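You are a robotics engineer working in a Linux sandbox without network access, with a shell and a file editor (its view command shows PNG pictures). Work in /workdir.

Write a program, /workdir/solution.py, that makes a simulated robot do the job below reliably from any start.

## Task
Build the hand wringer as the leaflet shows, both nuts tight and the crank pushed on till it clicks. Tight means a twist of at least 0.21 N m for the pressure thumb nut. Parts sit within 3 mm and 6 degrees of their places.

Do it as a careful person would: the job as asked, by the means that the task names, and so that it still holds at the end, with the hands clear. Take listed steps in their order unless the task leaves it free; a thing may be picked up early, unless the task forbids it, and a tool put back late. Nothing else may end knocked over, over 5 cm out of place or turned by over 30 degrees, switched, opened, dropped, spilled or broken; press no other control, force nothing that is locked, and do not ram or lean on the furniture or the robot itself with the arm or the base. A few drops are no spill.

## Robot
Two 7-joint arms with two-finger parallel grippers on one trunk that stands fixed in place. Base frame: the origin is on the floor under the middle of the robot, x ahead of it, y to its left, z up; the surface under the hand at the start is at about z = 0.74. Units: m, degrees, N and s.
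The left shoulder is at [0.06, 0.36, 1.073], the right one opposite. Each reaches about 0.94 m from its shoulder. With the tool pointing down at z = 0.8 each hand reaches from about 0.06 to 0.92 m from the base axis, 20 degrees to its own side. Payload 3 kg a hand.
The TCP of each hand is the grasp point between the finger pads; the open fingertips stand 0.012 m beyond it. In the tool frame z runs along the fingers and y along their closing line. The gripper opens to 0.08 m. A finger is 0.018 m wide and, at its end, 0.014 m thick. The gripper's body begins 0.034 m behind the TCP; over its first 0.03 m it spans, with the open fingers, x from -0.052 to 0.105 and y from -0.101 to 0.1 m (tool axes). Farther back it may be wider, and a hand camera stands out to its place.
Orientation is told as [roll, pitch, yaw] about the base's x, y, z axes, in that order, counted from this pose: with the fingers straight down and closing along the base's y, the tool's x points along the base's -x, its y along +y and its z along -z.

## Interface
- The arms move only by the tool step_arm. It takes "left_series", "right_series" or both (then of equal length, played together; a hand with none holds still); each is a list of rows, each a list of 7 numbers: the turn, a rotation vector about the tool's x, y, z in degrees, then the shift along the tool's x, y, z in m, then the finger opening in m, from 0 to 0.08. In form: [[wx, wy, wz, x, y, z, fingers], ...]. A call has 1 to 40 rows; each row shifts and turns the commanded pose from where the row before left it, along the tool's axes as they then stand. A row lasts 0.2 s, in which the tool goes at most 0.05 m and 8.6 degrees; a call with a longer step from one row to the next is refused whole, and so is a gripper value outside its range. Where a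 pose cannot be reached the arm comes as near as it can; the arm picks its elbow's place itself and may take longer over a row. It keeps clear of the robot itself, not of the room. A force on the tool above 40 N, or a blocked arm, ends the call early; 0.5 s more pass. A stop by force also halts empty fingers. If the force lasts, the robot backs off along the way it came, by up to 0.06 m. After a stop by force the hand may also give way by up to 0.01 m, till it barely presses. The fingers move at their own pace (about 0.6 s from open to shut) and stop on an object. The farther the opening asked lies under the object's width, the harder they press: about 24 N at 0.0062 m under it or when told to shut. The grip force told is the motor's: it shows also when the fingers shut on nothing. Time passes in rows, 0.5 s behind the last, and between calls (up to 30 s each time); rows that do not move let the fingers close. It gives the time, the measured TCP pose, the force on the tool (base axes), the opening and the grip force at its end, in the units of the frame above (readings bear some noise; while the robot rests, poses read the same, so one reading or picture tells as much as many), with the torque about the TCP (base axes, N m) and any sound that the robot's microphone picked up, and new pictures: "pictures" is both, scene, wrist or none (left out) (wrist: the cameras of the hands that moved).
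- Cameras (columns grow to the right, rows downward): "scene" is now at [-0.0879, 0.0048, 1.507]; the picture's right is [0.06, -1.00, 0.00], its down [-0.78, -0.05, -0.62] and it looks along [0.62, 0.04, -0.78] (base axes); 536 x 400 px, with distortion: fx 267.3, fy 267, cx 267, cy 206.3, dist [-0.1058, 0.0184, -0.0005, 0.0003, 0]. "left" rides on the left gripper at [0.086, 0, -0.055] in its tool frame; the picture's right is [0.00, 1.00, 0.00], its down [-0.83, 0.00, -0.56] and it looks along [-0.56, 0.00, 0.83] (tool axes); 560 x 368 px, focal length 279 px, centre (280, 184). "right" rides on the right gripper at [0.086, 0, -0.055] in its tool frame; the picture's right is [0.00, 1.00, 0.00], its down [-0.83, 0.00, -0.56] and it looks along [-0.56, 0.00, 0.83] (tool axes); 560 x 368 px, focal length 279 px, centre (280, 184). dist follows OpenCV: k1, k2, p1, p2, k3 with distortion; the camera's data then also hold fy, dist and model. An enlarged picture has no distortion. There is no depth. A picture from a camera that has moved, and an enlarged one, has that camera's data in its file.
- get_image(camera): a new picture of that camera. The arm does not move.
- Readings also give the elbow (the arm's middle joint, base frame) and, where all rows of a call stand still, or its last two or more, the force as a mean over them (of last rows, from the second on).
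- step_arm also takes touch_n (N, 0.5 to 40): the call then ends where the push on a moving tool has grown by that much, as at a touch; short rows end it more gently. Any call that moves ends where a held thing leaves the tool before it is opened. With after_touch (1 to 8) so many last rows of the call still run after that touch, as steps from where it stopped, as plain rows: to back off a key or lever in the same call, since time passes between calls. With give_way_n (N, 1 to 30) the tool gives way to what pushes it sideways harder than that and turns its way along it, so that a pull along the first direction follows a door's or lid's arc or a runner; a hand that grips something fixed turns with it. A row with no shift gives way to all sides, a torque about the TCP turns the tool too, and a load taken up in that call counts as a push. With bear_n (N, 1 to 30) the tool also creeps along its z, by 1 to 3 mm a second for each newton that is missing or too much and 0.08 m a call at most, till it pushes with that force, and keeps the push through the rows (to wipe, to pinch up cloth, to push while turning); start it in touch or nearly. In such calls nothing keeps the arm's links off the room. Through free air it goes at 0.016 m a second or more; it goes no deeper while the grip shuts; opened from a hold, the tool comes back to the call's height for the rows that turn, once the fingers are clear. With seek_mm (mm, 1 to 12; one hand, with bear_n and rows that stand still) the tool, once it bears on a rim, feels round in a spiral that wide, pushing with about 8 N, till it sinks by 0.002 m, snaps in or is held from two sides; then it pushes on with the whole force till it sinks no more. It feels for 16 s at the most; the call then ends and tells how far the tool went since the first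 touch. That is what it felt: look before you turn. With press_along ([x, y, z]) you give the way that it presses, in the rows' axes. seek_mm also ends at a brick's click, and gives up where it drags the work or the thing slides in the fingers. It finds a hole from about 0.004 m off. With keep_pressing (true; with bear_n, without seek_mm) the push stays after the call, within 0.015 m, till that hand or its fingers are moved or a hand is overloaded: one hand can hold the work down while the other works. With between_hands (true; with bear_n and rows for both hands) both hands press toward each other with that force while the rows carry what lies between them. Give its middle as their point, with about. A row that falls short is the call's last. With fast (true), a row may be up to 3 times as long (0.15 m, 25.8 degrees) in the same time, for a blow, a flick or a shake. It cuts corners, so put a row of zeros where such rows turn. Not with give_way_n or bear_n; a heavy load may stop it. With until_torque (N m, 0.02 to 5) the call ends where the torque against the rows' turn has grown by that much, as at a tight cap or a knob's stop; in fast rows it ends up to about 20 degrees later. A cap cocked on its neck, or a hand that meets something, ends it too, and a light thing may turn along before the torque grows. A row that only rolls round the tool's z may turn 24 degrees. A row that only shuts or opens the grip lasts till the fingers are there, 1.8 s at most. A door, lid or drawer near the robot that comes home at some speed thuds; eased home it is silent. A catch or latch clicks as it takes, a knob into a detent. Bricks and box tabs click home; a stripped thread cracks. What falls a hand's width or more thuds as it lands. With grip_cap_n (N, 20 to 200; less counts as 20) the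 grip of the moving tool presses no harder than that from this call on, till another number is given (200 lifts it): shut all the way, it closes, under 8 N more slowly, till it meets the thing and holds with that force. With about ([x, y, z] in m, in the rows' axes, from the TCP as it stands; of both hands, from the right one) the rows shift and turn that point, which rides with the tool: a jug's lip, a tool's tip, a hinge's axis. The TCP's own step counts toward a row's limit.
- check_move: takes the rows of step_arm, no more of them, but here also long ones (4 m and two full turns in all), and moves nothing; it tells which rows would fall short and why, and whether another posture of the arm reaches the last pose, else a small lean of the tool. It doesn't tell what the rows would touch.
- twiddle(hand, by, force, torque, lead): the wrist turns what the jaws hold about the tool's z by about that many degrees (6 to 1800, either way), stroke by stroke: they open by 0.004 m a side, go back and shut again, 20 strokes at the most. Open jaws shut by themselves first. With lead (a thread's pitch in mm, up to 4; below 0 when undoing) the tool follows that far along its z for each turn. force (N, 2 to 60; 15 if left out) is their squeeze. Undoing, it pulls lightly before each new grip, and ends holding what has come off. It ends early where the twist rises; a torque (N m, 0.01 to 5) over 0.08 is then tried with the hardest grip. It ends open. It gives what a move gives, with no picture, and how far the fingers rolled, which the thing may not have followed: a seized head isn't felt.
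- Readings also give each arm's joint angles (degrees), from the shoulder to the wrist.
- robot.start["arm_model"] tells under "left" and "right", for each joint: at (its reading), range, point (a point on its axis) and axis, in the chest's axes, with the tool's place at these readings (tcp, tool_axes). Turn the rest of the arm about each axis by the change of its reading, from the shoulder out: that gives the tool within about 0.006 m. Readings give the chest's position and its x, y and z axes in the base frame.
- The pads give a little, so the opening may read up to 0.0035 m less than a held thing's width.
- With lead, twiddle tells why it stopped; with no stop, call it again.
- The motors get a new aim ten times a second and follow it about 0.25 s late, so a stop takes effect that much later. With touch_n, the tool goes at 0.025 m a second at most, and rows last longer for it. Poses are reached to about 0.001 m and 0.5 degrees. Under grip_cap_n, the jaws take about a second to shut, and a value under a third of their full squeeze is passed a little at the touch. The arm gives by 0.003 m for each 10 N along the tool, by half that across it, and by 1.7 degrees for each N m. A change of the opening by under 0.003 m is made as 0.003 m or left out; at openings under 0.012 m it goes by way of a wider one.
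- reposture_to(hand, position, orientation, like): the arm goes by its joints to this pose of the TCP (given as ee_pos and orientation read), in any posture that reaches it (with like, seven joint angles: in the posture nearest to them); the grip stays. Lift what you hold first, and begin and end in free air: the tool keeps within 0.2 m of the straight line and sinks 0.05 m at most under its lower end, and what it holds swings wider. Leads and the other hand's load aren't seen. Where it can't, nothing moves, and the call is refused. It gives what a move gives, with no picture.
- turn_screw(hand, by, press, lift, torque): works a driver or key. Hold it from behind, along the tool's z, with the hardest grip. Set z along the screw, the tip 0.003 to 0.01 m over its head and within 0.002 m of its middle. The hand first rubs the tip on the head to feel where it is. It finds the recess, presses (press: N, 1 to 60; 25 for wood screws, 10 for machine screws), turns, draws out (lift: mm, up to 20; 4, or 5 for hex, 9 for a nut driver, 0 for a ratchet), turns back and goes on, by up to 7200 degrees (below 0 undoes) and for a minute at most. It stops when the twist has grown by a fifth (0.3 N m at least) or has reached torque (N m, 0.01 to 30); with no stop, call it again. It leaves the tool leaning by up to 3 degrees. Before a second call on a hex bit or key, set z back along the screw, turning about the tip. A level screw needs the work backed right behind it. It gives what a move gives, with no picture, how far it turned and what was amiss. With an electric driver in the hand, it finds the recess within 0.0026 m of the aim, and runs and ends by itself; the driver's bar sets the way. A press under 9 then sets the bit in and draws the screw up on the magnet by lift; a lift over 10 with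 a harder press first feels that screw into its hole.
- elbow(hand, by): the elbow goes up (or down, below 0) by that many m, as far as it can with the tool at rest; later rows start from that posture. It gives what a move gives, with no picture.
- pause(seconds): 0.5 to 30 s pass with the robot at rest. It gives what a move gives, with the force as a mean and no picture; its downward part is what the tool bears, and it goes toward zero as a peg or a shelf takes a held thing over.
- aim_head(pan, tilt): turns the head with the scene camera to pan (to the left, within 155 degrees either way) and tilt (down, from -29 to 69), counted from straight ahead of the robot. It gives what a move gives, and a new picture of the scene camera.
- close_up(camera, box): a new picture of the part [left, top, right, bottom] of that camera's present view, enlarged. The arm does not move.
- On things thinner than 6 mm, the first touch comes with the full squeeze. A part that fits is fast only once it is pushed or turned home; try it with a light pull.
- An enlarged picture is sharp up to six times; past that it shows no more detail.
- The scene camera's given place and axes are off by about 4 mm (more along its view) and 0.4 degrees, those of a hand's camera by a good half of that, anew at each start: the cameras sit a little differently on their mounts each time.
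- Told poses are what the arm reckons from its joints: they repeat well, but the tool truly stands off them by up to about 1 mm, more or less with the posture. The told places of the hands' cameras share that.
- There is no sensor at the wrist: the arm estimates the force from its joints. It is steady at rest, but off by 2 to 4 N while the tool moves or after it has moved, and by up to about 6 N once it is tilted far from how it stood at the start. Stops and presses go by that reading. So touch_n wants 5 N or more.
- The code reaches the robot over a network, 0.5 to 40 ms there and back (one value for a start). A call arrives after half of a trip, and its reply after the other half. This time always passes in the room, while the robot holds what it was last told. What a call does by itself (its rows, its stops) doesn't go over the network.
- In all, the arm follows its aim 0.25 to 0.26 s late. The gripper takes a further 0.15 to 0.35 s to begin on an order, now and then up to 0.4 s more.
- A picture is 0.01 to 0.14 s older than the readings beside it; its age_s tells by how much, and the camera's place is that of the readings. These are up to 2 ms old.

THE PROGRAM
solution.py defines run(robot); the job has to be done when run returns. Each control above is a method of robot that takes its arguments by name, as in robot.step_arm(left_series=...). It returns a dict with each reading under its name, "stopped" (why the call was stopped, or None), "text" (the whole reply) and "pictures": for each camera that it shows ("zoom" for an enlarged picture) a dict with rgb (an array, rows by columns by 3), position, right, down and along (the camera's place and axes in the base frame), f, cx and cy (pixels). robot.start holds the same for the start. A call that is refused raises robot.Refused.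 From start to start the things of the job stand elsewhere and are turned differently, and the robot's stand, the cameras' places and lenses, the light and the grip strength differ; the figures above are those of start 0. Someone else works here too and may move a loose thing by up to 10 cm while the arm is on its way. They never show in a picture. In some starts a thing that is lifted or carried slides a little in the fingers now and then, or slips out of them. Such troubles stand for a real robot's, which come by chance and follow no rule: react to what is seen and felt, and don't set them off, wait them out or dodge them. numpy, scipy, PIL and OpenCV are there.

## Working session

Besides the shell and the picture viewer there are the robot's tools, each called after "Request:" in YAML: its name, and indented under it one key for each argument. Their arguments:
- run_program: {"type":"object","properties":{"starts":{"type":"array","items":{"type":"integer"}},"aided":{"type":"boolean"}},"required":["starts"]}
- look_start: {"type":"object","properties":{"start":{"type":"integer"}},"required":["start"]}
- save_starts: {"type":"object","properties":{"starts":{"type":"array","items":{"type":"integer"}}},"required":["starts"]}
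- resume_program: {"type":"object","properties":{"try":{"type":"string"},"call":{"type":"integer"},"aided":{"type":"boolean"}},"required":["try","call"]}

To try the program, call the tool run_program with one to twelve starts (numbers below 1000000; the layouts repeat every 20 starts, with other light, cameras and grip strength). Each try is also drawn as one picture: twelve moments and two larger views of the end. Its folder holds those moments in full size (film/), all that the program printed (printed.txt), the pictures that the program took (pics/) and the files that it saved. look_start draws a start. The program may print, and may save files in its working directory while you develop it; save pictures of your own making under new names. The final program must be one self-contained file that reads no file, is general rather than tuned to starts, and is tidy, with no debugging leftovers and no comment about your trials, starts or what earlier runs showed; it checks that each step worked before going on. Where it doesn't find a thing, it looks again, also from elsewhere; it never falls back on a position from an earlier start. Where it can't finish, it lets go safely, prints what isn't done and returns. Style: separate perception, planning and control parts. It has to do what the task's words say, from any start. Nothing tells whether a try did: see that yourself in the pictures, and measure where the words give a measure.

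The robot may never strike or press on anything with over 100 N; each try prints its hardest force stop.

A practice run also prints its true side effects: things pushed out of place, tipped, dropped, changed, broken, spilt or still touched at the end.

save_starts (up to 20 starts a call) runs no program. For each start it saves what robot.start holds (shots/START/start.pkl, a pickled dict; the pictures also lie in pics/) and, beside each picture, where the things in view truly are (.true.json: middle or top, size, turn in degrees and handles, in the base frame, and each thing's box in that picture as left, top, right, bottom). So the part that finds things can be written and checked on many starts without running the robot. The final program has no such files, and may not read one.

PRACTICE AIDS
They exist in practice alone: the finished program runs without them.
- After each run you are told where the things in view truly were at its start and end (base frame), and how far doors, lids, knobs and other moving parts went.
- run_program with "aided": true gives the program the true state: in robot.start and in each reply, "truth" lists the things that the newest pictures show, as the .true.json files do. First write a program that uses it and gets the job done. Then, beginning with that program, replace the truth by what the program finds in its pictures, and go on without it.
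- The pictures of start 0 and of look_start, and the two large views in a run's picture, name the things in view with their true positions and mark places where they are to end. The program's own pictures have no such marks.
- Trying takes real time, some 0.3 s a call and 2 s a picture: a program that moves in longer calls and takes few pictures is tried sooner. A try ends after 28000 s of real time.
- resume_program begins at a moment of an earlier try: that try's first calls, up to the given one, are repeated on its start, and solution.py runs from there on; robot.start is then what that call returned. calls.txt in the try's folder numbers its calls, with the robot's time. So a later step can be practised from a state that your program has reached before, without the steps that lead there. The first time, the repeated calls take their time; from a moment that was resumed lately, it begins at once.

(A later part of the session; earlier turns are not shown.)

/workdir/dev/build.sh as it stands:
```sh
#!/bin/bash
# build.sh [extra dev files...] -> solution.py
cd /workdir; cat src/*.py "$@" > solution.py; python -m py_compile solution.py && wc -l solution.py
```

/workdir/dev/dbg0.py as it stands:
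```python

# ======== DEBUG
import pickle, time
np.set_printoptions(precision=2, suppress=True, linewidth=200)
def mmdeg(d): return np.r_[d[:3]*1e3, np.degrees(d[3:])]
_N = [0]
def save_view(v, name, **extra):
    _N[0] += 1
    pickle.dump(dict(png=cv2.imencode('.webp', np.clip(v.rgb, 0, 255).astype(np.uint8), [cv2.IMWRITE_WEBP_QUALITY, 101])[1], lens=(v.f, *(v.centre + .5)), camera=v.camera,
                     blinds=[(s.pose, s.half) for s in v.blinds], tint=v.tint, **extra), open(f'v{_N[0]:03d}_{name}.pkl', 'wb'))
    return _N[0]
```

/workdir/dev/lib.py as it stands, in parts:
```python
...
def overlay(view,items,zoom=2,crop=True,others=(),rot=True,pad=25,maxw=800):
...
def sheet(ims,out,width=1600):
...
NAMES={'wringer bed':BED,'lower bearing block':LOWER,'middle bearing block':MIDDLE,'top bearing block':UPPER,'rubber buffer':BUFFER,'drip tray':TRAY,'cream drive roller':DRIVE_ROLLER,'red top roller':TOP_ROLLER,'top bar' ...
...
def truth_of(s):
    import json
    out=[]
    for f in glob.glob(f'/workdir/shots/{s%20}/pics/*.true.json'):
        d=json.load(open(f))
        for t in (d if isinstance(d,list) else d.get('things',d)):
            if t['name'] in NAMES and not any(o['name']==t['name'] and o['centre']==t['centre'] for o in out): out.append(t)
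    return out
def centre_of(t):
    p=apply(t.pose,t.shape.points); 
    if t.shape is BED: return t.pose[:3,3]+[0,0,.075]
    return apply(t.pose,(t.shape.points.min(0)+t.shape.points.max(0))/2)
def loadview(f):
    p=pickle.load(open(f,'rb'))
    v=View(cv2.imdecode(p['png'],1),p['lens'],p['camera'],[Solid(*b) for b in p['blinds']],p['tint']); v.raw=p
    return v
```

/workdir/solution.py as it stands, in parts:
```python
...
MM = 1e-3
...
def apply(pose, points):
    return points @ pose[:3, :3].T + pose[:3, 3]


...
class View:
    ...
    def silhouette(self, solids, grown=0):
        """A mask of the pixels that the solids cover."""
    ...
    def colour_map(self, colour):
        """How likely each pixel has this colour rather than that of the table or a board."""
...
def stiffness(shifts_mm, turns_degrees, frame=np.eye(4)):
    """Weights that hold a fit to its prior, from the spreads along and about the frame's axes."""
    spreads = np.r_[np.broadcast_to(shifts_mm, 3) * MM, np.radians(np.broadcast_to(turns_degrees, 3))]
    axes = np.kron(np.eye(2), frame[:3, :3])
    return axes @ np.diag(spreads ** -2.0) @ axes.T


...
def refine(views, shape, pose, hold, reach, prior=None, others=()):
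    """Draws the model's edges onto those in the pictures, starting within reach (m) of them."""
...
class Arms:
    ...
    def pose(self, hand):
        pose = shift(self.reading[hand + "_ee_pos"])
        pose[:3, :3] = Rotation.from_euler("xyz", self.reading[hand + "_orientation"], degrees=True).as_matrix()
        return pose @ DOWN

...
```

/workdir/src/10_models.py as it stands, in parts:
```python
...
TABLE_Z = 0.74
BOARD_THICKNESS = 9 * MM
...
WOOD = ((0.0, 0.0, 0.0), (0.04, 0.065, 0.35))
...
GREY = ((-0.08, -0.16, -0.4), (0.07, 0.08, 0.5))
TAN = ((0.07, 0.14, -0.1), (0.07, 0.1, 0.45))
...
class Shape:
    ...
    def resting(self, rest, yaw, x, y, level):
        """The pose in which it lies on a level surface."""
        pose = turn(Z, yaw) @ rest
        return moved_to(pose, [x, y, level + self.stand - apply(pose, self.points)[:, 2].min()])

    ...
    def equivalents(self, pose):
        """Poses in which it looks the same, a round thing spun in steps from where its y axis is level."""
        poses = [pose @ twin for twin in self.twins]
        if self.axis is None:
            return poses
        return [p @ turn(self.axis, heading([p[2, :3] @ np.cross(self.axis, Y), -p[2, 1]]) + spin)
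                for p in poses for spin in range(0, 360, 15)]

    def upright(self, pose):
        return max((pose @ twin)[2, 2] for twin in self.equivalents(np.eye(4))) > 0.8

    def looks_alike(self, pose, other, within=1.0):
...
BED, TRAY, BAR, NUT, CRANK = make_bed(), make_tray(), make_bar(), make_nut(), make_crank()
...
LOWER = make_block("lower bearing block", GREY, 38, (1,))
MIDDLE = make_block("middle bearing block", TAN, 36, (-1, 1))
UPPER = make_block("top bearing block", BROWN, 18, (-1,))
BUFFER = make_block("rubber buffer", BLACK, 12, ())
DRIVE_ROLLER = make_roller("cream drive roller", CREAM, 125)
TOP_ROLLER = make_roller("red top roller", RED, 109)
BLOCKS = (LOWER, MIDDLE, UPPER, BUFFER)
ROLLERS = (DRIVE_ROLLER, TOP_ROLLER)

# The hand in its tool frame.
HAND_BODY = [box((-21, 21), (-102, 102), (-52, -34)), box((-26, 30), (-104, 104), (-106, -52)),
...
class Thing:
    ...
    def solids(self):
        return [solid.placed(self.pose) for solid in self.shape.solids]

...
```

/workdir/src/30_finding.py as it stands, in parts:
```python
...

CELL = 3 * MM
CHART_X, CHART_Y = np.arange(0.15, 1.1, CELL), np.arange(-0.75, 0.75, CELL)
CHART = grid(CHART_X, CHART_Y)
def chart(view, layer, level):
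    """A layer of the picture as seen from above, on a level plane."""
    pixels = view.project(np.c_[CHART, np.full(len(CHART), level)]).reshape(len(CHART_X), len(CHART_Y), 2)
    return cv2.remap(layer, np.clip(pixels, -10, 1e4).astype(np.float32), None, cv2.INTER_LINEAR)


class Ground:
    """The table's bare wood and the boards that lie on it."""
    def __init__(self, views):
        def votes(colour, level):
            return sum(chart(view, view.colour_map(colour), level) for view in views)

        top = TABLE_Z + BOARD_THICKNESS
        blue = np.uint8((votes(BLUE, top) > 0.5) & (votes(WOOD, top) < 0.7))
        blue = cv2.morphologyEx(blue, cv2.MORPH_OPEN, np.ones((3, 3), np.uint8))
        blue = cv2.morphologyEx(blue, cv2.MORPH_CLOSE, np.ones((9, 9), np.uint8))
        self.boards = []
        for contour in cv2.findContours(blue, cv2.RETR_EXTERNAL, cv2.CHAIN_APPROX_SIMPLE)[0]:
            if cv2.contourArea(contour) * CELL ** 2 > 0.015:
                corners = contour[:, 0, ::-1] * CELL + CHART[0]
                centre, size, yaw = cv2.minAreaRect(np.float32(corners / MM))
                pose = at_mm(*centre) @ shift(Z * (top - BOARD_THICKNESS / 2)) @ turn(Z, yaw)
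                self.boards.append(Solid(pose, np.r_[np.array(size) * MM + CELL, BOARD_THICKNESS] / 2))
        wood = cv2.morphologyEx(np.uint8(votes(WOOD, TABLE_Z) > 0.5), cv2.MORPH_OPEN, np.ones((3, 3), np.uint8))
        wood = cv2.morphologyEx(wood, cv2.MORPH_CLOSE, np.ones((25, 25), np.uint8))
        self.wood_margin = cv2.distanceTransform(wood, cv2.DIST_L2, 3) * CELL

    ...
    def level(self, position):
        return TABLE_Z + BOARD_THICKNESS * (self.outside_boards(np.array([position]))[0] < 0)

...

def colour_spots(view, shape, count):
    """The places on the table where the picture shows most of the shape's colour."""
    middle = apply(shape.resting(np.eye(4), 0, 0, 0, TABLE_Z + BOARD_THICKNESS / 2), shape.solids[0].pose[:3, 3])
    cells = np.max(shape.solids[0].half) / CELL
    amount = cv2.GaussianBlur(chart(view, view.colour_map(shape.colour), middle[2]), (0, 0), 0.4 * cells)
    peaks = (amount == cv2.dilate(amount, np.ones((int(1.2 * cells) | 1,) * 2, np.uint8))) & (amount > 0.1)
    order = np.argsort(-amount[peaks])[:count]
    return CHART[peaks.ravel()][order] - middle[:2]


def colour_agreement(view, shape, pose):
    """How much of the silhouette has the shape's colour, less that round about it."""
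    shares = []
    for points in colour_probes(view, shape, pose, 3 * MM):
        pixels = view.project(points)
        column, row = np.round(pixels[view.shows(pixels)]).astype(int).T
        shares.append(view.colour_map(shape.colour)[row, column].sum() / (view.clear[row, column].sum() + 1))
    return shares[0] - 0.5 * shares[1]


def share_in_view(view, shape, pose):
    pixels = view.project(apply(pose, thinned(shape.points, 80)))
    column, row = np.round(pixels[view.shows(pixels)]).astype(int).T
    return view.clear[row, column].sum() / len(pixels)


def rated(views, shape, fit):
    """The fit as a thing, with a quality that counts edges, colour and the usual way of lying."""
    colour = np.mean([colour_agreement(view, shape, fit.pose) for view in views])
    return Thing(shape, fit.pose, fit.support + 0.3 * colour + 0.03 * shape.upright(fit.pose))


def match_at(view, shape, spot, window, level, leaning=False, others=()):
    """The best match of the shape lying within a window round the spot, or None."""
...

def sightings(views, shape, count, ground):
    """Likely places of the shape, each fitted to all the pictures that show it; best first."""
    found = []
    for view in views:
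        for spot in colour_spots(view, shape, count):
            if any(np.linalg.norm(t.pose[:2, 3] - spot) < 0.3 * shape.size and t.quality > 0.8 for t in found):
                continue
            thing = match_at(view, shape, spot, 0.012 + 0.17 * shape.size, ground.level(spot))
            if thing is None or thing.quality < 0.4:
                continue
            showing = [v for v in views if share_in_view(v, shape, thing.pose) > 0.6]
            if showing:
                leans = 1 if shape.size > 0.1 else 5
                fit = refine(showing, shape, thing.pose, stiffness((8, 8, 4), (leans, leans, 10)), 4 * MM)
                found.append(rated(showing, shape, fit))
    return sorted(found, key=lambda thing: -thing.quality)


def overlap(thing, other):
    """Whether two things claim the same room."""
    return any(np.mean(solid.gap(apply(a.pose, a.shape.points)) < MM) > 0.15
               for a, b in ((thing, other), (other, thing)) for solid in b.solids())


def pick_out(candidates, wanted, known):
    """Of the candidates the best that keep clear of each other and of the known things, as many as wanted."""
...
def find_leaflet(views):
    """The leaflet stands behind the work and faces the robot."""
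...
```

Request:
run_program:
  starts: [20,21,22,23,24,25,26,27,28,29]

```text
start 20: the program ran to its end; ended at 5 s after 22 calls; force stops 0; side effects: none; picture: runs/011_start20/film.png
truly, at the start (base frame, m): wringer bed middle [0.501, 0.084, 0.815], turned -77.0 degrees; lower bearing block middle [0.753, 0.445, 0.759], turned -84.0 degrees; middle bearing block middle [0.448, 0.343, 0.767], turned -90.0 degrees; top bearing block middle [0.448, 0.399, 0.758], turned -90.0 degrees; rubber buffer middle [0.39, 0.268, 0.755], turned -165.0 degrees; lower bearing block middle [0.378, 0.05, 0.759], turned 113.0 degrees; middle bearing block middle [0.448, -0.203, 0.767], turned -90.0 degrees; top bearing block middle [0.448, -0.259, 0.758], turned -90.0 degrees; rubber buffer middle [0.448, -0.315, 0.755], turned -90.0 degrees; drip tray middle [0.535, -0.184, 0.756], turned -90.0 degrees; cream drive roller middle [0.615, -0.24, 0.767], turned 0.0 degrees; red top roller middle [0.614, 0.38, 0.767], turned 0.0 degrees; top bar middle [0.535, 0.38, 0.755], turned -90.0 degrees; pressure thumb nut middle [0.352, 0.153, 0.747], turned 81.0 degrees; pressure thumb nut middle [0.347, -0.023, 0.747], turned 77.0 degrees; crank middle [0.535, -0.325, 0.759], turned 67.0 degrees
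truly, at the end (base frame, m): wringer bed middle [0.501, 0.084, 0.815], turned -77.0 degrees; lower bearing block middle [0.753, 0.445, 0.759], turned -84.0 degrees; middle bearing block middle [0.448, 0.343, 0.767], turned -90.0 degrees; top bearing block middle [0.448, 0.399, 0.758], turned -90.0 degrees; rubber buffer middle [0.39, 0.268, 0.755], turned -165.0 degrees; lower bearing block middle [0.378, 0.05, 0.759], turned 113.0 degrees; middle bearing block middle [0.448, -0.203, 0.767], turned -90.0 degrees; top bearing block middle [0.448, -0.259, 0.758], turned -90.0 degrees; rubber buffer middle [0.448, -0.315, 0.755], turned -90.0 degrees; drip tray middle [0.535, -0.184, 0.756], turned -90.0 degrees; cream drive roller middle [0.615, -0.24, 0.767], turned 0.0 degrees; red top roller middle [0.614, 0.38, 0.767], turned 0.0 degrees; top bar middle [0.535, 0.38, 0.755], turned -90.0 degrees; pressure thumb nut middle [0.352, 0.153, 0.747], turned 81.0 degrees; pressure thumb nut middle [0.347, -0.023, 0.747], turned 77.0 degrees; crank middle [0.535, -0.325, 0.759], turned 67.0 degrees
None
left [ 0.45 -0.6   0.41  0.06 -0.01 -0.06] [ 0.46  0.1   0.32  0.   -0.2   0.  ]
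right [ 0.76  0.2  -0.22  0.1   0.13 -0.05] [-0.24  0.3  -0.28  0.09 -0.3   0.06]
None
left [ 0.66 -0.1   0.25  0.05 -0.07 -0.01] [-0.73 -0.9  -1.01 -0.    0.1   0.  ]
right [ 0.57  0.1   0.15  0.01 -0.1  -0.05] [ 0.37 -0.2   0.29 -0.    0.3   0.  ]

start 21: the program ran to its end; ended at 4 s after 22 calls; force stops 0; side effects: none; picture: runs/011_start21/film.png
truly, at the start (base frame, m): wringer bed middle [0.644, 0.195, 0.815], turned -106.0 degrees; lower bearing block middle [0.468, 0.109, 0.759], turned 179.0 degrees; middle bearing block middle [0.549, 0.465, 0.767], turned -90.0 degrees; top bearing block middle [0.549, 0.521, 0.758], turned -90.0 degrees; rubber buffer middle [0.442, 0.525, 0.752], turned 35.0 degrees; lower bearing block middle [0.493, 0.301, 0.759], turned 6.0 degrees; middle bearing block middle [0.553, -0.101, 0.767], turned -90.0 degrees; top bearing block middle [0.554, -0.157, 0.758], turned -90.0 degrees; rubber buffer middle [0.577, -0.24, 0.755], turned 162.0 degrees; drip tray middle [0.64, -0.081, 0.756], turned -90.0 degrees; cream drive roller middle [0.72, -0.137, 0.767], turned 0.0 degrees; red top roller middle [0.715, 0.5, 0.767], turned 0.0 degrees; top bar middle [0.636, 0.501, 0.755], turned -90.0 degrees; pressure thumb nut middle [0.431, 0.42, 0.747], turned -9.0 degrees; pressure thumb nut middle [0.548, 0.032, 0.747], turned -32.0 degrees; crank middle [0.641, -0.222, 0.759], turned 67.0 degrees
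truly, at the end (base frame, m): wringer bed middle [0.644, 0.195, 0.815], turned -106.0 degrees; lower bearing block middle [0.468, 0.109, 0.759], turned 179.0 degrees; middle bearing block middle [0.549, 0.465, 0.767], turned -90.0 degrees; top bearing block middle [0.549, 0.521, 0.758], turned -90.0 degrees; rubber buffer middle [0.442, 0.525, 0.752], turned 35.0 degrees; lower bearing block middle [0.493, 0.301, 0.759], turned 6.0 degrees; middle bearing block middle [0.553, -0.101, 0.767], turned -90.0 degrees; top bearing block middle [0.554, -0.157, 0.758], turned -90.0 degrees; rubber buffer middle [0.577, -0.24, 0.755], turned 162.0 degrees; drip tray middle [0.64, -0.081, 0.756], turned -90.0 degrees; cream drive roller middle [0.72, -0.137, 0.767], turned 0.0 degrees; red top roller middle [0.715, 0.5, 0.767], turned 0.0 degrees; top bar middle [0.636, 0.501, 0.755], turned -90.0 degrees; pressure thumb nut middle [0.431, 0.42, 0.747], turned -9.0 degrees; pressure thumb nut middle [0.548, 0.032, 0.747], turned -32.0 degrees; crank middle [0.641, -0.222, 0.759], turned 67.0 degrees
None
left [ 0.95  0.49  0.73 -0.07 -0.19 -0.  ] [ 0.06 -0.2  -0.08  0.19  0.    0.02]
right [-0.04  0.89  0.11  0.08 -0.07 -0.04] [-0.14  0.1   0.32  0.19  0.1  -0.08]
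None
left [ 1.07  0.65  0.11  0.   -0.16 -0.09] [ 0.67  0.5  -0.61 -0.1   0.2  -0.1 ]
right [ 0.17  1.3  -0.01 -0.01 -0.18  0.01] [ 0.17 -0.3   0.09 -0.   -0.    0.  ]

start 22: the program ran to its end; ended at 5 s after 22 calls; force stops 0; side effects: none; picture: runs/011_start22/film.png
truly, at the start (base frame, m): wringer bed middle [0.69, 0.041, 0.815], turned -6.0 degrees; lower bearing block middle [0.526, 0.276, 0.759], turned -23.0 degrees; middle bearing block middle [0.648, 0.293, 0.767], turned -90.0 degrees; top bearing block middle [0.669, 0.38, 0.758], turned 44.0 degrees; rubber buffer middle [0.596, 0.422, 0.755], turned -144.0 degrees; lower bearing block middle [0.821, -0.102, 0.759], turned 61.0 degrees; middle bearing block middle [0.648, -0.253, 0.767], turned -90.0 degrees; top bearing block middle [0.673, -0.316, 0.758], turned 12.0 degrees; rubber buffer middle [0.648, -0.365, 0.755], turned -90.0 degrees; drip tray middle [0.735, -0.234, 0.756], turned -90.0 degrees; cream drive roller middle [0.814, -0.29, 0.767], turned 0.0 degrees; red top roller middle [0.814, 0.33, 0.767], turned 0.0 degrees; top bar middle [0.735, 0.33, 0.755], turned -90.0 degrees; pressure thumb nut middle [0.54, 0.351, 0.749], turned -118.0 degrees; pressure thumb nut middle [0.624, -0.469, 0.747], turned 10.0 degrees; crank middle [0.734, -0.375, 0.759], turned 67.0 degrees
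truly, at the end (base frame, m): wringer bed middle [0.69, 0.041, 0.815], turned -6.0 degrees; lower bearing block middle [0.526, 0.276, 0.759], turned -23.0 degrees; middle bearing block middle [0.648, 0.293, 0.767], turned -90.0 degrees; top bearing block middle [0.669, 0.38, 0.758], turned 44.0 degrees; rubber buffer middle [0.596, 0.422, 0.755], turned -144.0 degrees; lower bearing block middle [0.821, -0.102, 0.759], turned 61.0 degrees; middle bearing block middle [0.648, -0.253, 0.767], turned -90.0 degrees; top bearing block middle [0.673, -0.316, 0.758], turned 12.0 degrees; rubber buffer middle [0.648, -0.365, 0.755], turned -90.0 degrees; drip tray middle [0.735, -0.234, 0.756], turned -90.0 degrees; cream drive roller middle [0.814, -0.29, 0.767], turned 0.0 degrees; red top roller middle [0.814, 0.33, 0.767], turned 0.0 degrees; top bar middle [0.735, 0.33, 0.755], turned -90.0 degrees; pressure thumb nut middle [0.54, 0.351, 0.749], turned -118.0 degrees; pressure thumb nut middle [0.624, -0.469, 0.747], turned 10.0 degrees; crank middle [0.734, -0.375, 0.759], turned 67.0 degrees
None
left [-1.34  1.19 -0.63  0.09  0.01  0.02] [-0.44  0.    0.22  0.19 -0.3  -0.18]
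right [-1.21  0.   -0.58 -0.02 -0.03 -0.02] [-0.64  0.3   0.42 -0.09 -0.    0.04]
None
left [-1.54  1.09  0.34  0.01 -0.13 -0.06] [ 0.07  0.7  -1.11 -0.    0.4   0.2 ]
right [-1.33 -0.06 -0.09  0.02 -0.13 -0.02] [ 0.87 -0.7  -0.41  0.1   0.1   0.1 ]

start 23: the program ran to its end; ended at 4 s after 22 calls; force stops 0; side effects: none; picture: runs/011_start23/film.png
truly, at the start (base frame, m): wringer bed middle [0.547, 0.094, 0.815], turned 100.0 degrees; lower bearing block middle [0.36, 0.519, 0.768], turned -76.0 degrees; middle bearing block middle [0.442, 0.374, 0.767], turned -12.0 degrees; top bearing block middle [0.448, 0.449, 0.758], turned -90.0 degrees; rubber buffer middle [0.338, 0.228, 0.746], turned 137.0 degrees; lower bearing block middle [0.389, -0.308, 0.768], turned -143.0 degrees; middle bearing block middle [0.452, -0.161, 0.767], turned -87.0 degrees; top bearing block middle [0.455, -0.217, 0.758], turned -87.0 degrees; rubber buffer middle [0.457, -0.273, 0.755], turned -87.0 degrees; drip tray middle [0.538, -0.138, 0.756], turned -87.0 degrees; cream drive roller middle [0.62, -0.191, 0.767], turned 3.0 degrees; red top roller middle [0.614, 0.43, 0.767], turned 0.0 degrees; top bar middle [0.535, 0.43, 0.755], turned -90.0 degrees; pressure thumb nut middle [0.489, 0.277, 0.747], turned 25.0 degrees; pressure thumb nut middle [0.335, 0.1, 0.747], turned -20.0 degrees; crank middle [0.544, -0.279, 0.759], turned 69.0 degrees
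truly, at the end (base frame, m): wringer bed middle [0.547, 0.094, 0.815], turned 100.0 degrees; lower bearing block middle [0.36, 0.519, 0.768], turned -76.0 degrees; middle bearing block middle [0.442, 0.374, 0.767], turned -12.0 degrees; top bearing block middle [0.448, 0.449, 0.758], turned -90.0 degrees; rubber buffer middle [0.338, 0.228, 0.746], turned 137.0 degrees; lower bearing block middle [0.389, -0.308, 0.768], turned -143.0 degrees; middle bearing block middle [0.452, -0.161, 0.767], turned -87.0 degrees; top bearing block middle [0.455, -0.217, 0.758], turned -87.0 degrees; rubber buffer middle [0.457, -0.273, 0.755], turned -87.0 degrees; drip tray middle [0.538, -0.138, 0.756], turned -87.0 degrees; cream drive roller middle [0.62, -0.191, 0.767], turned 3.0 degrees; red top roller middle [0.614, 0.43, 0.767], turned 0.0 degrees; top bar middle [0.535, 0.43, 0.755], turned -90.0 degrees; pressure thumb nut middle [0.489, 0.277, 0.747], turned 25.0 degrees; pressure thumb nut middle [0.335, 0.1, 0.747], turned -20.0 degrees; crank middle [0.544, -0.279, 0.759], turned 69.0 degrees
None
left [-1.04 -1.11 -0.08  0.   -0.01  0.04] [-0.24  0.1   0.12  0.09 -0.1  -0.14]
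right [ 1.06 -1.3  -0.08  0.07 -0.08  0.05] [ 0.66  0.1  -0.28 -0.09  0.2  -0.06]
None
left [-0.94 -1.2   0.3   0.06 -0.09  0.03] [ 0.77  0.3  -0.61 -0.1   0.5   0.  ]
right [ 0.37 -0.9  -0.15  0.02 -0.16 -0.05] [-0.43  0.3   0.49 -0.    0.1   0.  ]

start 24: the program ran to its end; ended at 5 s after 22 calls; force stops 0; side effects: none; picture: runs/011_start24/film.png
truly, at the start (base frame, m): wringer bed middle [0.566, 0.051, 0.815], turned 137.0 degrees; lower bearing block middle [0.447, 0.5, 0.768], turned -130.0 degrees; middle bearing block middle [0.473, 0.335, 0.767], turned -58.0 degrees; top bearing block middle [0.461, 0.412, 0.758], turned -18.0 degrees; rubber buffer middle [0.394, 0.118, 0.746], turned -81.0 degrees; lower bearing block middle [0.428, -0.378, 0.766], turned 138.0 degrees; middle bearing block middle [0.446, -0.203, 0.767], turned -90.0 degrees; top bearing block middle [0.446, -0.259, 0.758], turned -90.0 degrees; rubber buffer middle [0.447, -0.315, 0.755], turned -90.0 degrees; drip tray middle [0.533, -0.183, 0.756], turned -90.0 degrees; cream drive roller middle [0.613, -0.239, 0.767], turned 0.0 degrees; red top roller middle [0.621, 0.389, 0.767], turned 5.0 degrees; top bar middle [0.542, 0.382, 0.755], turned -85.0 degrees; pressure thumb nut middle [0.376, 0.046, 0.747], turned 156.0 degrees; pressure thumb nut middle [0.345, -0.004, 0.747], turned 93.0 degrees; crank middle [0.533, -0.324, 0.759], turned 67.0 degrees
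truly, at the end (base frame, m): wringer bed middle [0.566, 0.051, 0.815], turned 137.0 degrees; lower bearing block middle [0.447, 0.5, 0.768], turned -130.0 degrees; middle bearing block middle [0.473, 0.335, 0.767], turned -58.0 degrees; top bearing block middle [0.461, 0.412, 0.758], turned -18.0 degrees; rubber buffer middle [0.394, 0.118, 0.746], turned -81.0 degrees; lower bearing block middle [0.428, -0.378, 0.766], turned 138.0 degrees; middle bearing block middle [0.446, -0.203, 0.767], turned -90.0 degrees; top bearing block middle [0.446, -0.259, 0.758], turned -90.0 degrees; rubber buffer middle [0.447, -0.315, 0.755], turned -90.0 degrees; drip tray middle [0.533, -0.183, 0.756], turned -90.0 degrees; cream drive roller middle [0.613, -0.239, 0.767], turned 0.0 degrees; red top roller middle [0.621, 0.389, 0.767], turned 5.0 degrees; top bar middle [0.542, 0.382, 0.755], turned -85.0 degrees; pressure thumb nut middle [0.376, 0.046, 0.747], turned 156.0 degrees; pressure thumb nut middle [0.345, -0.004, 0.747], turned 93.0 degrees; crank middle [0.533, -0.324, 0.759], turned 67.0 degrees
None
left [ 1.49 -0.22  0.62  0.09  0.08 -0.03] [ 0.06 -0.3   0.02  0.09 -0.1  -0.24]
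right [ 0.73  0.88  0.1   0.09  0.23 -0.07] [-0.24  0.3  -0.28  0.19 -0.1  -0.28]
None
left [ 1.16 -0.3   0.31  0.09  0.03 -0.09] [ 0.07  0.9   0.19 -0.1   0.4   0.2 ]
right [ 0.67  0.5   0.2   0.03 -0.   -0.02] [ 0.27  0.7   0.39 -0.1  -0.    0.2 ]

start 25: the program ran to its end; ended at 5 s after 22 calls; force stops 0; side effects: none; picture: runs/011_start25/film.png
truly, at the start (base frame, m): wringer bed middle [0.654, 0.161, 0.815], turned -167.0 degrees; lower bearing block middle [0.485, 0.333, 0.768], turned 90.0 degrees; middle bearing block middle [0.568, 0.414, 0.767], turned -87.0 degrees; top bearing block middle [0.566, 0.47, 0.758], turned -87.0 degrees; rubber buffer middle [0.568, 0.365, 0.755], turned -174.0 degrees; lower bearing block middle [0.555, -0.025, 0.749], turned 73.0 degrees; middle bearing block middle [0.551, -0.154, 0.767], turned -88.0 degrees; top bearing block middle [0.554, -0.21, 0.758], turned -88.0 degrees; rubber buffer middle [0.556, -0.266, 0.755], turned -88.0 degrees; drip tray middle [0.637, -0.132, 0.756], turned -88.0 degrees; cream drive roller middle [0.719, -0.185, 0.767], turned 2.0 degrees; red top roller middle [0.733, 0.459, 0.767], turned 3.0 degrees; top bar middle [0.653, 0.455, 0.755], turned -87.0 degrees; pressure thumb nut middle [0.467, 0.176, 0.747], turned 120.0 degrees; pressure thumb nut middle [0.494, 0.072, 0.747], turned -47.0 degrees; crank middle [0.643, -0.273, 0.759], turned 69.0 degrees
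truly, at the end (base frame, m): wringer bed middle [0.654, 0.161, 0.815], turned -167.0 degrees; lower bearing block middle [0.485, 0.333, 0.768], turned 90.0 degrees; middle bearing block middle [0.568, 0.414, 0.767], turned -87.0 degrees; top bearing block middle [0.566, 0.47, 0.758], turned -87.0 degrees; rubber buffer middle [0.568, 0.365, 0.755], turned -174.0 degrees; lower bearing block middle [0.555, -0.025, 0.749], turned 73.0 degrees; middle bearing block middle [0.551, -0.154, 0.767], turned -88.0 degrees; top bearing block middle [0.554, -0.21, 0.758], turned -88.0 degrees; rubber buffer middle [0.556, -0.266, 0.755], turned -88.0 degrees; drip tray middle [0.637, -0.132, 0.756], turned -88.0 degrees; cream drive roller middle [0.719, -0.185, 0.767], turned 2.0 degrees; red top roller middle [0.733, 0.459, 0.767], turned 3.0 degrees; top bar middle [0.653, 0.455, 0.755], turned -87.0 degrees; pressure thumb nut middle [0.467, 0.176, 0.747], turned 120.0 degrees; pressure thumb nut middle [0.494, 0.072, 0.747], turned -47.0 degrees; crank middle [0.643, -0.273, 0.759], turned 69.0 degrees
None
left [ 0.21 -1.7   0.2  -0.06  0.01 -0.07] [ 0.16 -0.6   0.12  0.09 -0.2   0.06]
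right [ 1.02 -0.29  0.43 -0.05  0.07 -0.07] [ 0.26 -0.2   0.32 -0.09 -0.1   0.14]
None
left [ 0.66 -1.6   0.25 -0.11 -0.01 -0.07] [ 0.47  0.3  -0.81  0.1   0.3  -0.  ]
right [ 1.26 -0.46  0.21 -0.19 -0.27  0.  ] [-0.03 -0.5  -0.81  0.2   0.4  -0.1 ]

start 26: the program ran to its end; ended at 5 s after 22 calls; force stops 0; side effects: none; picture: runs/011_start26/film.png
truly, at the start (base frame, m): wringer bed middle [0.675, 0.045, 0.815], turned 179.0 degrees; lower bearing block middle [0.619, 0.478, 0.764], turned -30.0 degrees; middle bearing block middle [0.598, 0.293, 0.767], turned -90.0 degrees; top bearing block middle [0.618, 0.343, 0.758], turned -123.0 degrees; rubber buffer middle [0.504, 0.076, 0.746], turned 43.0 degrees; lower bearing block middle [0.491, -0.355, 0.766], turned -51.0 degrees; middle bearing block middle [0.598, -0.253, 0.767], turned -90.0 degrees; top bearing block middle [0.598, -0.309, 0.758], turned -90.0 degrees; rubber buffer middle [0.598, -0.365, 0.755], turned -90.0 degrees; drip tray middle [0.685, -0.234, 0.756], turned -90.0 degrees; cream drive roller middle [0.765, -0.29, 0.767], turned 0.0 degrees; red top roller middle [0.764, 0.33, 0.767], turned 0.0 degrees; top bar middle [0.685, 0.33, 0.755], turned -90.0 degrees; pressure thumb nut middle [0.524, 0.363, 0.756], turned -47.0 degrees; pressure thumb nut middle [0.527, -0.184, 0.756], turned -86.0 degrees; crank middle [0.685, -0.375, 0.759], turned 67.0 degrees
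truly, at the end (base frame, m): wringer bed middle [0.675, 0.045, 0.815], turned 179.0 degrees; lower bearing block middle [0.619, 0.478, 0.764], turned -30.0 degrees; middle bearing block middle [0.598, 0.293, 0.767], turned -90.0 degrees; top bearing block middle [0.618, 0.343, 0.758], turned -123.0 degrees; rubber buffer middle [0.504, 0.076, 0.746], turned 43.0 degrees; lower bearing block middle [0.491, -0.355, 0.766], turned -51.0 degrees; middle bearing block middle [0.598, -0.253, 0.767], turned -90.0 degrees; top bearing block middle [0.598, -0.309, 0.758], turned -90.0 degrees; rubber buffer middle [0.598, -0.365, 0.755], turned -90.0 degrees; drip tray middle [0.685, -0.234, 0.756], turned -90.0 degrees; cream drive roller middle [0.765, -0.29, 0.767], turned 0.0 degrees; red top roller middle [0.764, 0.33, 0.767], turned 0.0 degrees; top bar middle [0.685, 0.33, 0.755], turned -90.0 degrees; pressure thumb nut middle [0.524, 0.363, 0.756], turned -47.0 degrees; pressure thumb nut middle [0.527, -0.184, 0.756], turned -86.0 degrees; crank middle [0.685, -0.375, 0.759], turned 67.0 degrees
None
left [-1.52  0.5  -0.06  0.   -0.03 -0.11] [-0.24  0.1   0.32 -0.09 -0.2  -0.26]
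right [-1.25  0.01  0.05 -0.05  0.01 -0.07] [-0.34 -0.3   0.22 -0.28 -0.    0.21]
None
left [-1.84  0.69  0.34  0.05 -0.03 -0.08] [ 0.47  0.1  -0.51 -0.1   0.2   0.2 ]
right [-1.54 -0.17  0.2   0.02 -0.03 -0.06] [ 0.37 -1.   -0.11  0.5   0.1  -0.11]

start 27: the program ran to its end; ended at 4 s after 22 calls; force stops 0; side effects: none; picture: runs/011_start27/film.png
truly, at the start (base frame, m): wringer bed middle [0.493, 0.019, 0.815], turned 101.0 degrees; lower bearing block middle [0.339, 0.46, 0.749], turned -163.0 degrees; middle bearing block middle [0.457, 0.329, 0.767], turned -94.0 degrees; top bearing block middle [0.479, 0.384, 0.758], turned -129.0 degrees; rubber buffer middle [0.382, 0.313, 0.755], turned 17.0 degrees; lower bearing block middle [0.389, -0.212, 0.768], turned -94.0 degrees; middle bearing block middle [0.448, -0.253, 0.767], turned -90.0 degrees; top bearing block middle [0.438, -0.33, 0.758], turned 95.0 degrees; rubber buffer middle [0.448, -0.365, 0.755], turned -90.0 degrees; drip tray middle [0.535, -0.234, 0.756], turned -90.0 degrees; cream drive roller middle [0.615, -0.29, 0.767], turned 0.0 degrees; red top roller middle [0.625, 0.356, 0.767], turned -4.0 degrees; top bar middle [0.546, 0.361, 0.755], turned -94.0 degrees; pressure thumb nut middle [0.368, -0.055, 0.747], turned -104.0 degrees; pressure thumb nut middle [0.427, -0.413, 0.756], turned 127.0 degrees; crank middle [0.535, -0.375, 0.759], turned 67.0 degrees
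truly, at the end (base frame, m): wringer bed middle [0.493, 0.019, 0.815], turned 101.0 degrees; lower bearing block middle [0.339, 0.46, 0.749], turned -163.0 degrees; middle bearing block middle [0.457, 0.329, 0.767], turned -94.0 degrees; top bearing block middle [0.479, 0.384, 0.758], turned -129.0 degrees; rubber buffer middle [0.382, 0.313, 0.755], turned 17.0 degrees; lower bearing block middle [0.389, -0.212, 0.768], turned -94.0 degrees; middle bearing block middle [0.448, -0.253, 0.767], turned -90.0 degrees; top bearing block middle [0.438, -0.33, 0.758], turned 95.0 degrees; rubber buffer middle [0.448, -0.365, 0.755], turned -90.0 degrees; drip tray middle [0.535, -0.234, 0.756], turned -90.0 degrees; cream drive roller middle [0.615, -0.29, 0.767], turned 0.0 degrees; red top roller middle [0.625, 0.356, 0.767], turned -4.0 degrees; top bar middle [0.546, 0.361, 0.755], turned -94.0 degrees; pressure thumb nut middle [0.368, -0.055, 0.747], turned -104.0 degrees; pressure thumb nut middle [0.427, -0.413, 0.756], turned 127.0 degrees; crank middle [0.535, -0.375, 0.759], turned 67.0 degrees
None
left [-0.66  1.1   0.07  0.07 -0.02  0.06] [-0.54  0.    0.62 -0.09 -0.1  -0.16]
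right [-1.5  -0.01 -0.38  0.01  0.12  0.08] [-0.04  0.1   0.42  0.19 -0.2   0.02]
None
left [-0.84  0.9   0.25  0.09 -0.05  0.04] [ 0.17  0.4  -0.21 -0.1   0.4   0.  ]
right [-1.14  0.8   0.29  0.02 -0.11  0.02] [ 0.07 -0.6  -0.41 -0.    0.5   0.  ]

start 28: the program ran to its end; ended at 5 s after 22 calls; force stops 0; side effects: none; picture: runs/011_start28/film.png
truly, at the start (base frame, m): wringer bed middle [0.567, 0.055, 0.815], turned -84.0 degrees; lower bearing block middle [0.376, 0.074, 0.759], turned -147.0 degrees; middle bearing block middle [0.457, 0.29, 0.767], turned -86.0 degrees; top bearing block middle [0.462, 0.371, 0.758], turned 173.0 degrees; rubber buffer middle [0.364, 0.243, 0.755], turned 131.0 degrees; lower bearing block middle [0.566, -0.1, 0.759], turned -86.0 degrees; middle bearing block middle [0.448, -0.253, 0.767], turned -90.0 degrees; top bearing block middle [0.448, -0.309, 0.758], turned -90.0 degrees; rubber buffer middle [0.448, -0.365, 0.755], turned -90.0 degrees; drip tray middle [0.535, -0.234, 0.756], turned -90.0 degrees; cream drive roller middle [0.614, -0.291, 0.767], turned 0.0 degrees; red top roller middle [0.62, 0.338, 0.767], turned 4.0 degrees; top bar middle [0.541, 0.333, 0.755], turned -86.0 degrees; pressure thumb nut middle [0.455, 0.134, 0.747], turned -123.0 degrees; pressure thumb nut middle [0.358, -0.374, 0.756], turned 136.0 degrees; crank middle [0.534, -0.375, 0.759], turned 67.0 degrees
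truly, at the end (base frame, m): wringer bed middle [0.567, 0.055, 0.815], turned -84.0 degrees; lower bearing block middle [0.376, 0.074, 0.759], turned -147.0 degrees; middle bearing block middle [0.457, 0.29, 0.767], turned -86.0 degrees; top bearing block middle [0.462, 0.371, 0.758], turned 173.0 degrees; rubber buffer middle [0.364, 0.243, 0.755], turned 131.0 degrees; lower bearing block middle [0.566, -0.1, 0.759], turned -86.0 degrees; middle bearing block middle [0.448, -0.253, 0.767], turned -90.0 degrees; top bearing block middle [0.448, -0.309, 0.758], turned -90.0 degrees; rubber buffer middle [0.448, -0.365, 0.755], turned -90.0 degrees; drip tray middle [0.535, -0.234, 0.756], turned -90.0 degrees; cream drive roller middle [0.614, -0.291, 0.767], turned 0.0 degrees; red top roller middle [0.62, 0.338, 0.767], turned 4.0 degrees; top bar middle [0.541, 0.333, 0.755], turned -86.0 degrees; pressure thumb nut middle [0.455, 0.134, 0.747], turned -123.0 degrees; pressure thumb nut middle [0.358, -0.374, 0.756], turned 136.0 degrees; crank middle [0.534, -0.375, 0.759], turned 67.0 degrees
None
left [ 0.78 -0.6   0.76 -0.07  0.08  0.08] [ 0.26  0.2   0.52 -0.09 -0.1  -0.16]
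right [ 0.6   0.4   0.38 -0.08  0.02  0.03] [-0.24 -0.2  -0.08  0.    0.1  -0.1 ]
None
left [ 0.77 -0.82  0.35 -0.09  0.04  0.12] [ 0.17 -0.4  -0.61  0.3   0.1   0.19]
right [ 0.27  0.89  0.15 -0.02  0.03  0.12] [ 0.17 -0.2   0.09  0.2  -0.1  -0.  ]

start 29: the program ran to its end; ended at 5 s after 22 calls; force stops 0; side effects: none; picture: runs/011_start29/film.png
truly, at the start (base frame, m): wringer bed middle [0.54, 0.145, 0.815], turned 179.0 degrees; lower bearing block middle [0.371, 0.286, 0.765], turned -23.0 degrees; middle bearing block middle [0.453, 0.398, 0.767], turned -86.0 degrees; top bearing block middle [0.443, 0.472, 0.758], turned 89.0 degrees; rubber buffer middle [0.342, 0.426, 0.752], turned -115.0 degrees; lower bearing block middle [0.357, 0.036, 0.759], turned 87.0 degrees; middle bearing block middle [0.444, -0.164, 0.767], turned 94.0 degrees; top bearing block middle [0.448, -0.209, 0.758], turned -90.0 degrees; rubber buffer middle [0.451, -0.279, 0.755], turned -102.0 degrees; drip tray middle [0.535, -0.134, 0.756], turned -90.0 degrees; cream drive roller middle [0.614, -0.19, 0.767], turned 0.0 degrees; red top roller middle [0.617, 0.445, 0.767], turned 4.0 degrees; top bar middle [0.538, 0.44, 0.755], turned -86.0 degrees; pressure thumb nut middle [0.36, 0.594, 0.747], turned 151.0 degrees; pressure thumb nut middle [0.529, -0.387, 0.747], turned 23.0 degrees; crank middle [0.535, -0.275, 0.759], turned 67.0 degrees
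truly, at the end (base frame, m): wringer bed middle [0.54, 0.145, 0.815], turned 179.0 degrees; lower bearing block middle [0.371, 0.286, 0.765], turned -23.0 degrees; middle bearing block middle [0.453, 0.398, 0.767], turned -86.0 degrees; top bearing block middle [0.443, 0.472, 0.758], turned 89.0 degrees; rubber buffer middle [0.342, 0.426, 0.752], turned -115.0 degrees; lower bearing block middle [0.357, 0.036, 0.759], turned 87.0 degrees; middle bearing block middle [0.444, -0.164, 0.767], turned 94.0 degrees; top bearing block middle [0.448, -0.209, 0.758], turned -90.0 degrees; rubber buffer middle [0.451, -0.279, 0.755], turned -102.0 degrees; drip tray middle [0.535, -0.134, 0.756], turned -90.0 degrees; cream drive roller middle [0.614, -0.19, 0.767], turned 0.0 degrees; red top roller middle [0.617, 0.445, 0.767], turned 4.0 degrees; top bar middle [0.538, 0.44, 0.755], turned -86.0 degrees; pressure thumb nut middle [0.36, 0.594, 0.747], turned 151.0 degrees; pressure thumb nut middle [0.529, -0.387, 0.747], turned 23.0 degrees; crank middle [0.535, -0.275, 0.759], turned 67.0 degrees
None
left [-0.78 -1.5  -0.3  -0.04 -0.06 -0.  ] [ 0.16  0.2   0.12 -0.   -0.2  -0.1 ]
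right [-0.16 -1.21 -0.26 -0.06 -0.    0.06] [ 0.06 -0.5  -0.38  0.09 -0.   -0.14]
None
left [-0.84 -1.25  0.15  0.02 -0.04  0.03] [ 0.57 -0.1  -1.11  0.1   0.4  -0.1 ]
right [ 0.38 -1.41 -0.11 -0.04 -0.15  0.08] [-0.03  0.4  -0.31  0.1   0.2   0.4 ]
```

```bash
cd /workdir
python - <<'E'
def edit(f,pairs):
    s=open(f).read()
    for a,b in pairs:
        assert s.count(a)==1,a
        s=s.replace(a,b)
    open(f,'w').write(s)
s=open('src/30_finding.py').read()
spots=s[s.index('def colour_spots'):s.index('def colour_agreement')]
sight=s[s.index('def sightings'):s.index('def overlap')]
edit('src/30_finding.py',[(spots,'''def colour_spots(view, shape, ground, known):
    """The places on the table that show the shape's colour and are not explained by known things."""
    middle = apply(shape.resting(np.eye(4), 0, 0, 0, TABLE_Z + BOARD_THICKNESS / 2), shape.solids[0].pose[:3, 3])
    layer = view.colour_map(shape.colour) * ~view.silhouette([s for thing in known for s in thing.solids()], 1)
    cells = np.max(shape.solids[0].half) / CELL
    amount = cv2.GaussianBlur(chart(view, layer, middle[2]) * ground.table, (0, 0), 0.4 * cells)
    peaks = (amount == cv2.dilate(amount, np.ones((int(1.2 * cells) | 1,) * 2, np.uint8))) & (amount > 0.08)
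    return sorted(zip(amount[peaks], CHART[peaks.ravel()] - middle[:2]), key=lambda spot: -spot[0])


'''),(sight,'''def sightings(views, shape, count, ground, known):
    """Likely places of count things of the shape, each fitted to all the pictures that show it."""
    spots = sorted(((rank - amount, view, spot) for view in views
                    for rank, (amount, spot) in enumerate(colour_spots(view, shape, ground, known)[:count + 3])),
                   key=lambda entry: entry[0])
    found = []
    for _, view, spot in spots:
        sure = pick_out([thing for thing in found if thing.quality > SURE], {shape: count}, known)
        if len(sure) == count:
            break
        if any(np.linalg.norm(thing.pose[:2, 3] - spot) < 0.4 * shape.size for thing in sure):
            continue
        thing = match_at(view, shape, spot, 0.012 + 0.17 * shape.size, ground.level(spot))
        showing = [v for v in views if thing and thing.quality > 0.4 and share_in_view(v, shape, thing.pose) > 0.6]
        if showing:
            leans = 1 if shape.size > 0.1 else 5
            fit = refine(showing, shape, thing.pose, stiffness((8, 8, 2), (leans, leans, 10)), 4 * MM)
            found.append(rated(showing, shape, fit))
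    return found


def take_stock(views, wanted, ground, known):
    """Candidates for the wanted things; those that are sure narrow the search for the next."""
    found = []
    for shape, count in wanted.items():
        sure = pick_out([thing for thing in found if thing.quality > SURE], wanted, known)
        found += sightings(views, shape, count, ground, [*known, *sure])
    return found


'''),('CELL = 3 * MM\n','SURE, PLAUSIBLE = 0.95, 0.6\nCELL = 3 * MM\n'),
('''        wood = cv2.morphologyEx(wood, cv2.MORPH_CLOSE, np.ones((25, 25), np.uint8))
''','''        patches = cv2.findContours(wood, cv2.RETR_EXTERNAL, cv2.CHAIN_APPROX_SIMPLE)[0]
        self.table = np.zeros_like(wood)
        cv2.fillConvexPoly(self.table, cv2.convexHull(np.vstack([p for p in patches if cv2.contourArea(p) > 1000])), 1)
        wood = cv2.morphologyEx(wood, cv2.MORPH_CLOSE, np.ones((25, 25), np.uint8))
''')])
edit('src/10_models.py',[('''ROLLERS = (DRIVE_ROLLER, TOP_ROLLER)
''','''ROLLERS = (DRIVE_ROLLER, TOP_ROLLER)
KIT = {BED: 1, BAR: 1, TOP_ROLLER: 1, NUT: 2, CRANK: 1, UPPER: 2, BUFFER: 2, TRAY: 1, DRIVE_ROLLER: 1, MIDDLE: 2, LOWER: 2}
'''),('''        return max((pose @ twin)[2, 2] for twin in self.equivalents(np.eye(4))) > 0.8
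''','''        return max(twin[2, 2] for twin in self.equivalents(pose)) > 0.8
''')])
E
cat > dev/ev_survey.py <<'E'
exec(open('/workdir/dev/lib.py').read())
from multiprocessing import Pool
def job(d):
    s=int(d.split('start')[-1]); t0=time.time()
    vs=[loadview(f) for f in sorted(glob.glob(d+'/v*_sv.pkl'))[:4]]
    g=Ground(vs); L=find_leaflet(vs[2:])
    c=take_stock(vs,KIT,g,[L]); ch=pick_out([t for t in c if t.quality>PLAUSIBLE],KIT,[L]); T=truth_of(s)
    o=f'{s} t={time.time()-t0:.0f} L={L.quality:.2f} b={len(g.boards)} '
    for sh in KIT:
        err=lambda t:min(np.linalg.norm(centre_of(t)-u['centre']) for u in T if NAMES[u['name']] is sh)*1e3
        q=[f'{t.quality:.2f}'+(f'!{err(t):.0f}' if err(t)>7 else '') for t in ch if t.shape is sh]
        false=max([t.quality for t in c if t.shape is sh and err(t)>20],default=0)
        o+=f" {sh.name.split()[0][:3]}{sh.name.split()[-1][:2]}:"+','.join(q+['MISS']*(KIT[sh]-len(q)))+(f'(f{false:.2f})' if false>.7 else '')
    pickle.dump(dict(things=[(t.shape.name,t.pose,t.quality) for t in ch+[L]],boards=[(b.pose,b.half) for b in g.boards],table=g.table,wood=g.wood_margin),open(f'/tmp/scene{s%20}.pkl','wb'))
    sheet([overlay(v,[(t.shape,t.pose) for t in ch+[L]],.7,crop=False) for v in vs],f'/tmp/sv{s}.png')
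    return o
if __name__=='__main__':
    with Pool(2) as p:
        for o in p.map(job,[d for a in sys.argv[1:] for d in sorted(glob.glob('/workdir/runs/'+a))]): print(o)
E
OMP_NUM_THREADS=1 OPENBLAS_NUM_THREADS=1 python dev/ev_survey.py '011_*'
```

```text
20 t=12 L=0.73 b=3  bedbe:0.96 topba:1.17 redro:1.07 thunu:0.90,0.84 cracr:1.11!9 topbl:1.24,1.22(f0.73) rubbu:1.27,1.17 dritr:1.16 crero:0.99 midbl:1.19,0.70!821 lowbl:0.95,0.84!241(f0.84)
21 t=14 L=0.93 b=3  bedbe:0.96 topba:1.18 redro:1.08 thunu:1.16,0.97 cracr:1.05!9 topbl:1.18,1.00 rubbu:1.21!8,1.09 dritr:1.05 crero:0.84 midbl:1.15,0.90 lowbl:1.03,0.84!585(f0.84)
22 t=10 L=1.01 b=3  bedbe:1.06 topba:1.19 redro:1.04 thunu:1.18,1.16 cracr:1.12 topbl:1.20,1.17(f0.79) rubbu:1.25,1.18(f0.75) dritr:1.25 crero:1.03 midbl:1.22,1.08 lowbl:1.04,0.88(f0.84)
23 t=18 L=0.72 b=3  bedbe:0.85 topba:1.16 redro:1.08 thunu:1.17,0.89(f0.71) cracr:1.03!13 topbl:1.22,1.22(f0.76) rubbu:1.24,1.01!7 dritr:1.09 crero:0.87 midbl:1.22,0.65!403 lowbl:1.00!9,0.94(f0.82)
24 t=16 L=0.69 b=3  bedbe:0.89 topba:1.17 redro:1.09 thunu:0.87,0.86 cracr:1.11 topbl:1.22,1.19(f0.73) rubbu:1.23,0.94(f0.82) dritr:1.12!8 crero:1.04 midbl:1.20,1.17(f0.75) lowbl:0.91!7,0.84!417(f0.84)
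25 t=17 L=0.85 b=3  bedbe:0.88 topba:1.18!7 redro:1.04 thunu:1.04,1.01 cracr:1.00 topbl:1.13!7,1.11 rubbu:1.16!8,1.07(f0.80) dritr:0.96 crero:0.80 midbl:1.12,0.60!291 lowbl:0.93!146,0.90!117(f0.93)
26 t=20 L=0.85 b=3  bedbe:0.89 topba:1.20 redro:0.90 thunu:1.21,0.89(f0.72) cracr:0.99 topbl:1.13,1.00!52(f1.00) rubbu:0.98,0.87(f0.74) dritr:1.24 crero:0.93 midbl:0.89,0.69!489 lowbl:0.88!259,0.78!10(f0.88)
27 t=9 L=0.90 b=2  bedbe:1.04 topba:1.18 redro:1.10 thunu:1.16,1.04 cracr:1.12 topbl:1.22,1.14(f0.74) rubbu:1.22,1.17(f0.94) dritr:1.19 crero:1.07 midbl:1.12,MISS lowbl:1.23,1.04(f0.72)
28 t=14 L=0.70 b=2  bedbe:0.93 topba:1.12 redro:0.97 thunu:0.97,0.64!145 cracr:1.14 topbl:1.18,1.11(f0.73) rubbu:1.24,1.09(f0.76) dritr:1.19 crero:1.12 midbl:MISS,MISS lowbl:0.82,0.78(f0.73)
29 t=12 L=0.81 b=4  bedbe:0.97 topba:1.16 redro:1.06 thunu:1.20,0.93!7 cracr:1.05!8 topbl:1.21,0.99!24(f0.99) rubbu:1.20,1.15 dritr:1.11 crero:0.94 midbl:1.16,1.15 lowbl:1.09!13,0.98
```

```bash
cd /workdir && cat > /tmp/t.py <<'E'
exec(open('/workdir/dev/lib.py').read())
ims=[]
for s,k in((20,3),(28,2),(25,2),(26,3)):
    v=loadview(f'/workdir/runs/011_start{s}/v00{k+1}_sv.pkl'); print(s,v.tint)
    ims.append(cv2.resize(np.clip(v.rgb[::-1,::-1,::-1],0,255).astype(np.uint8)[200:],None,fx=.6,fy=.6,interpolation=cv2.INTER_AREA))
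    m=np.dstack([v.colour_map(c) for c in(GREY,TAN,WOOD)]); m[...,2]*=.4
    ims.append(cv2.resize((m*255).astype(np.uint8)[::-1,::-1][200:],None,fx=.6,fy=.6,interpolation=cv2.INTER_AREA))
sheet(ims,'/tmp/a.png',1400)
E
python /tmp/t.py
```

```text
20 [0.18 0.26]
28 [0.16 0.28]
25 [0.17 0.31]
26 [0.16 0.27]
```

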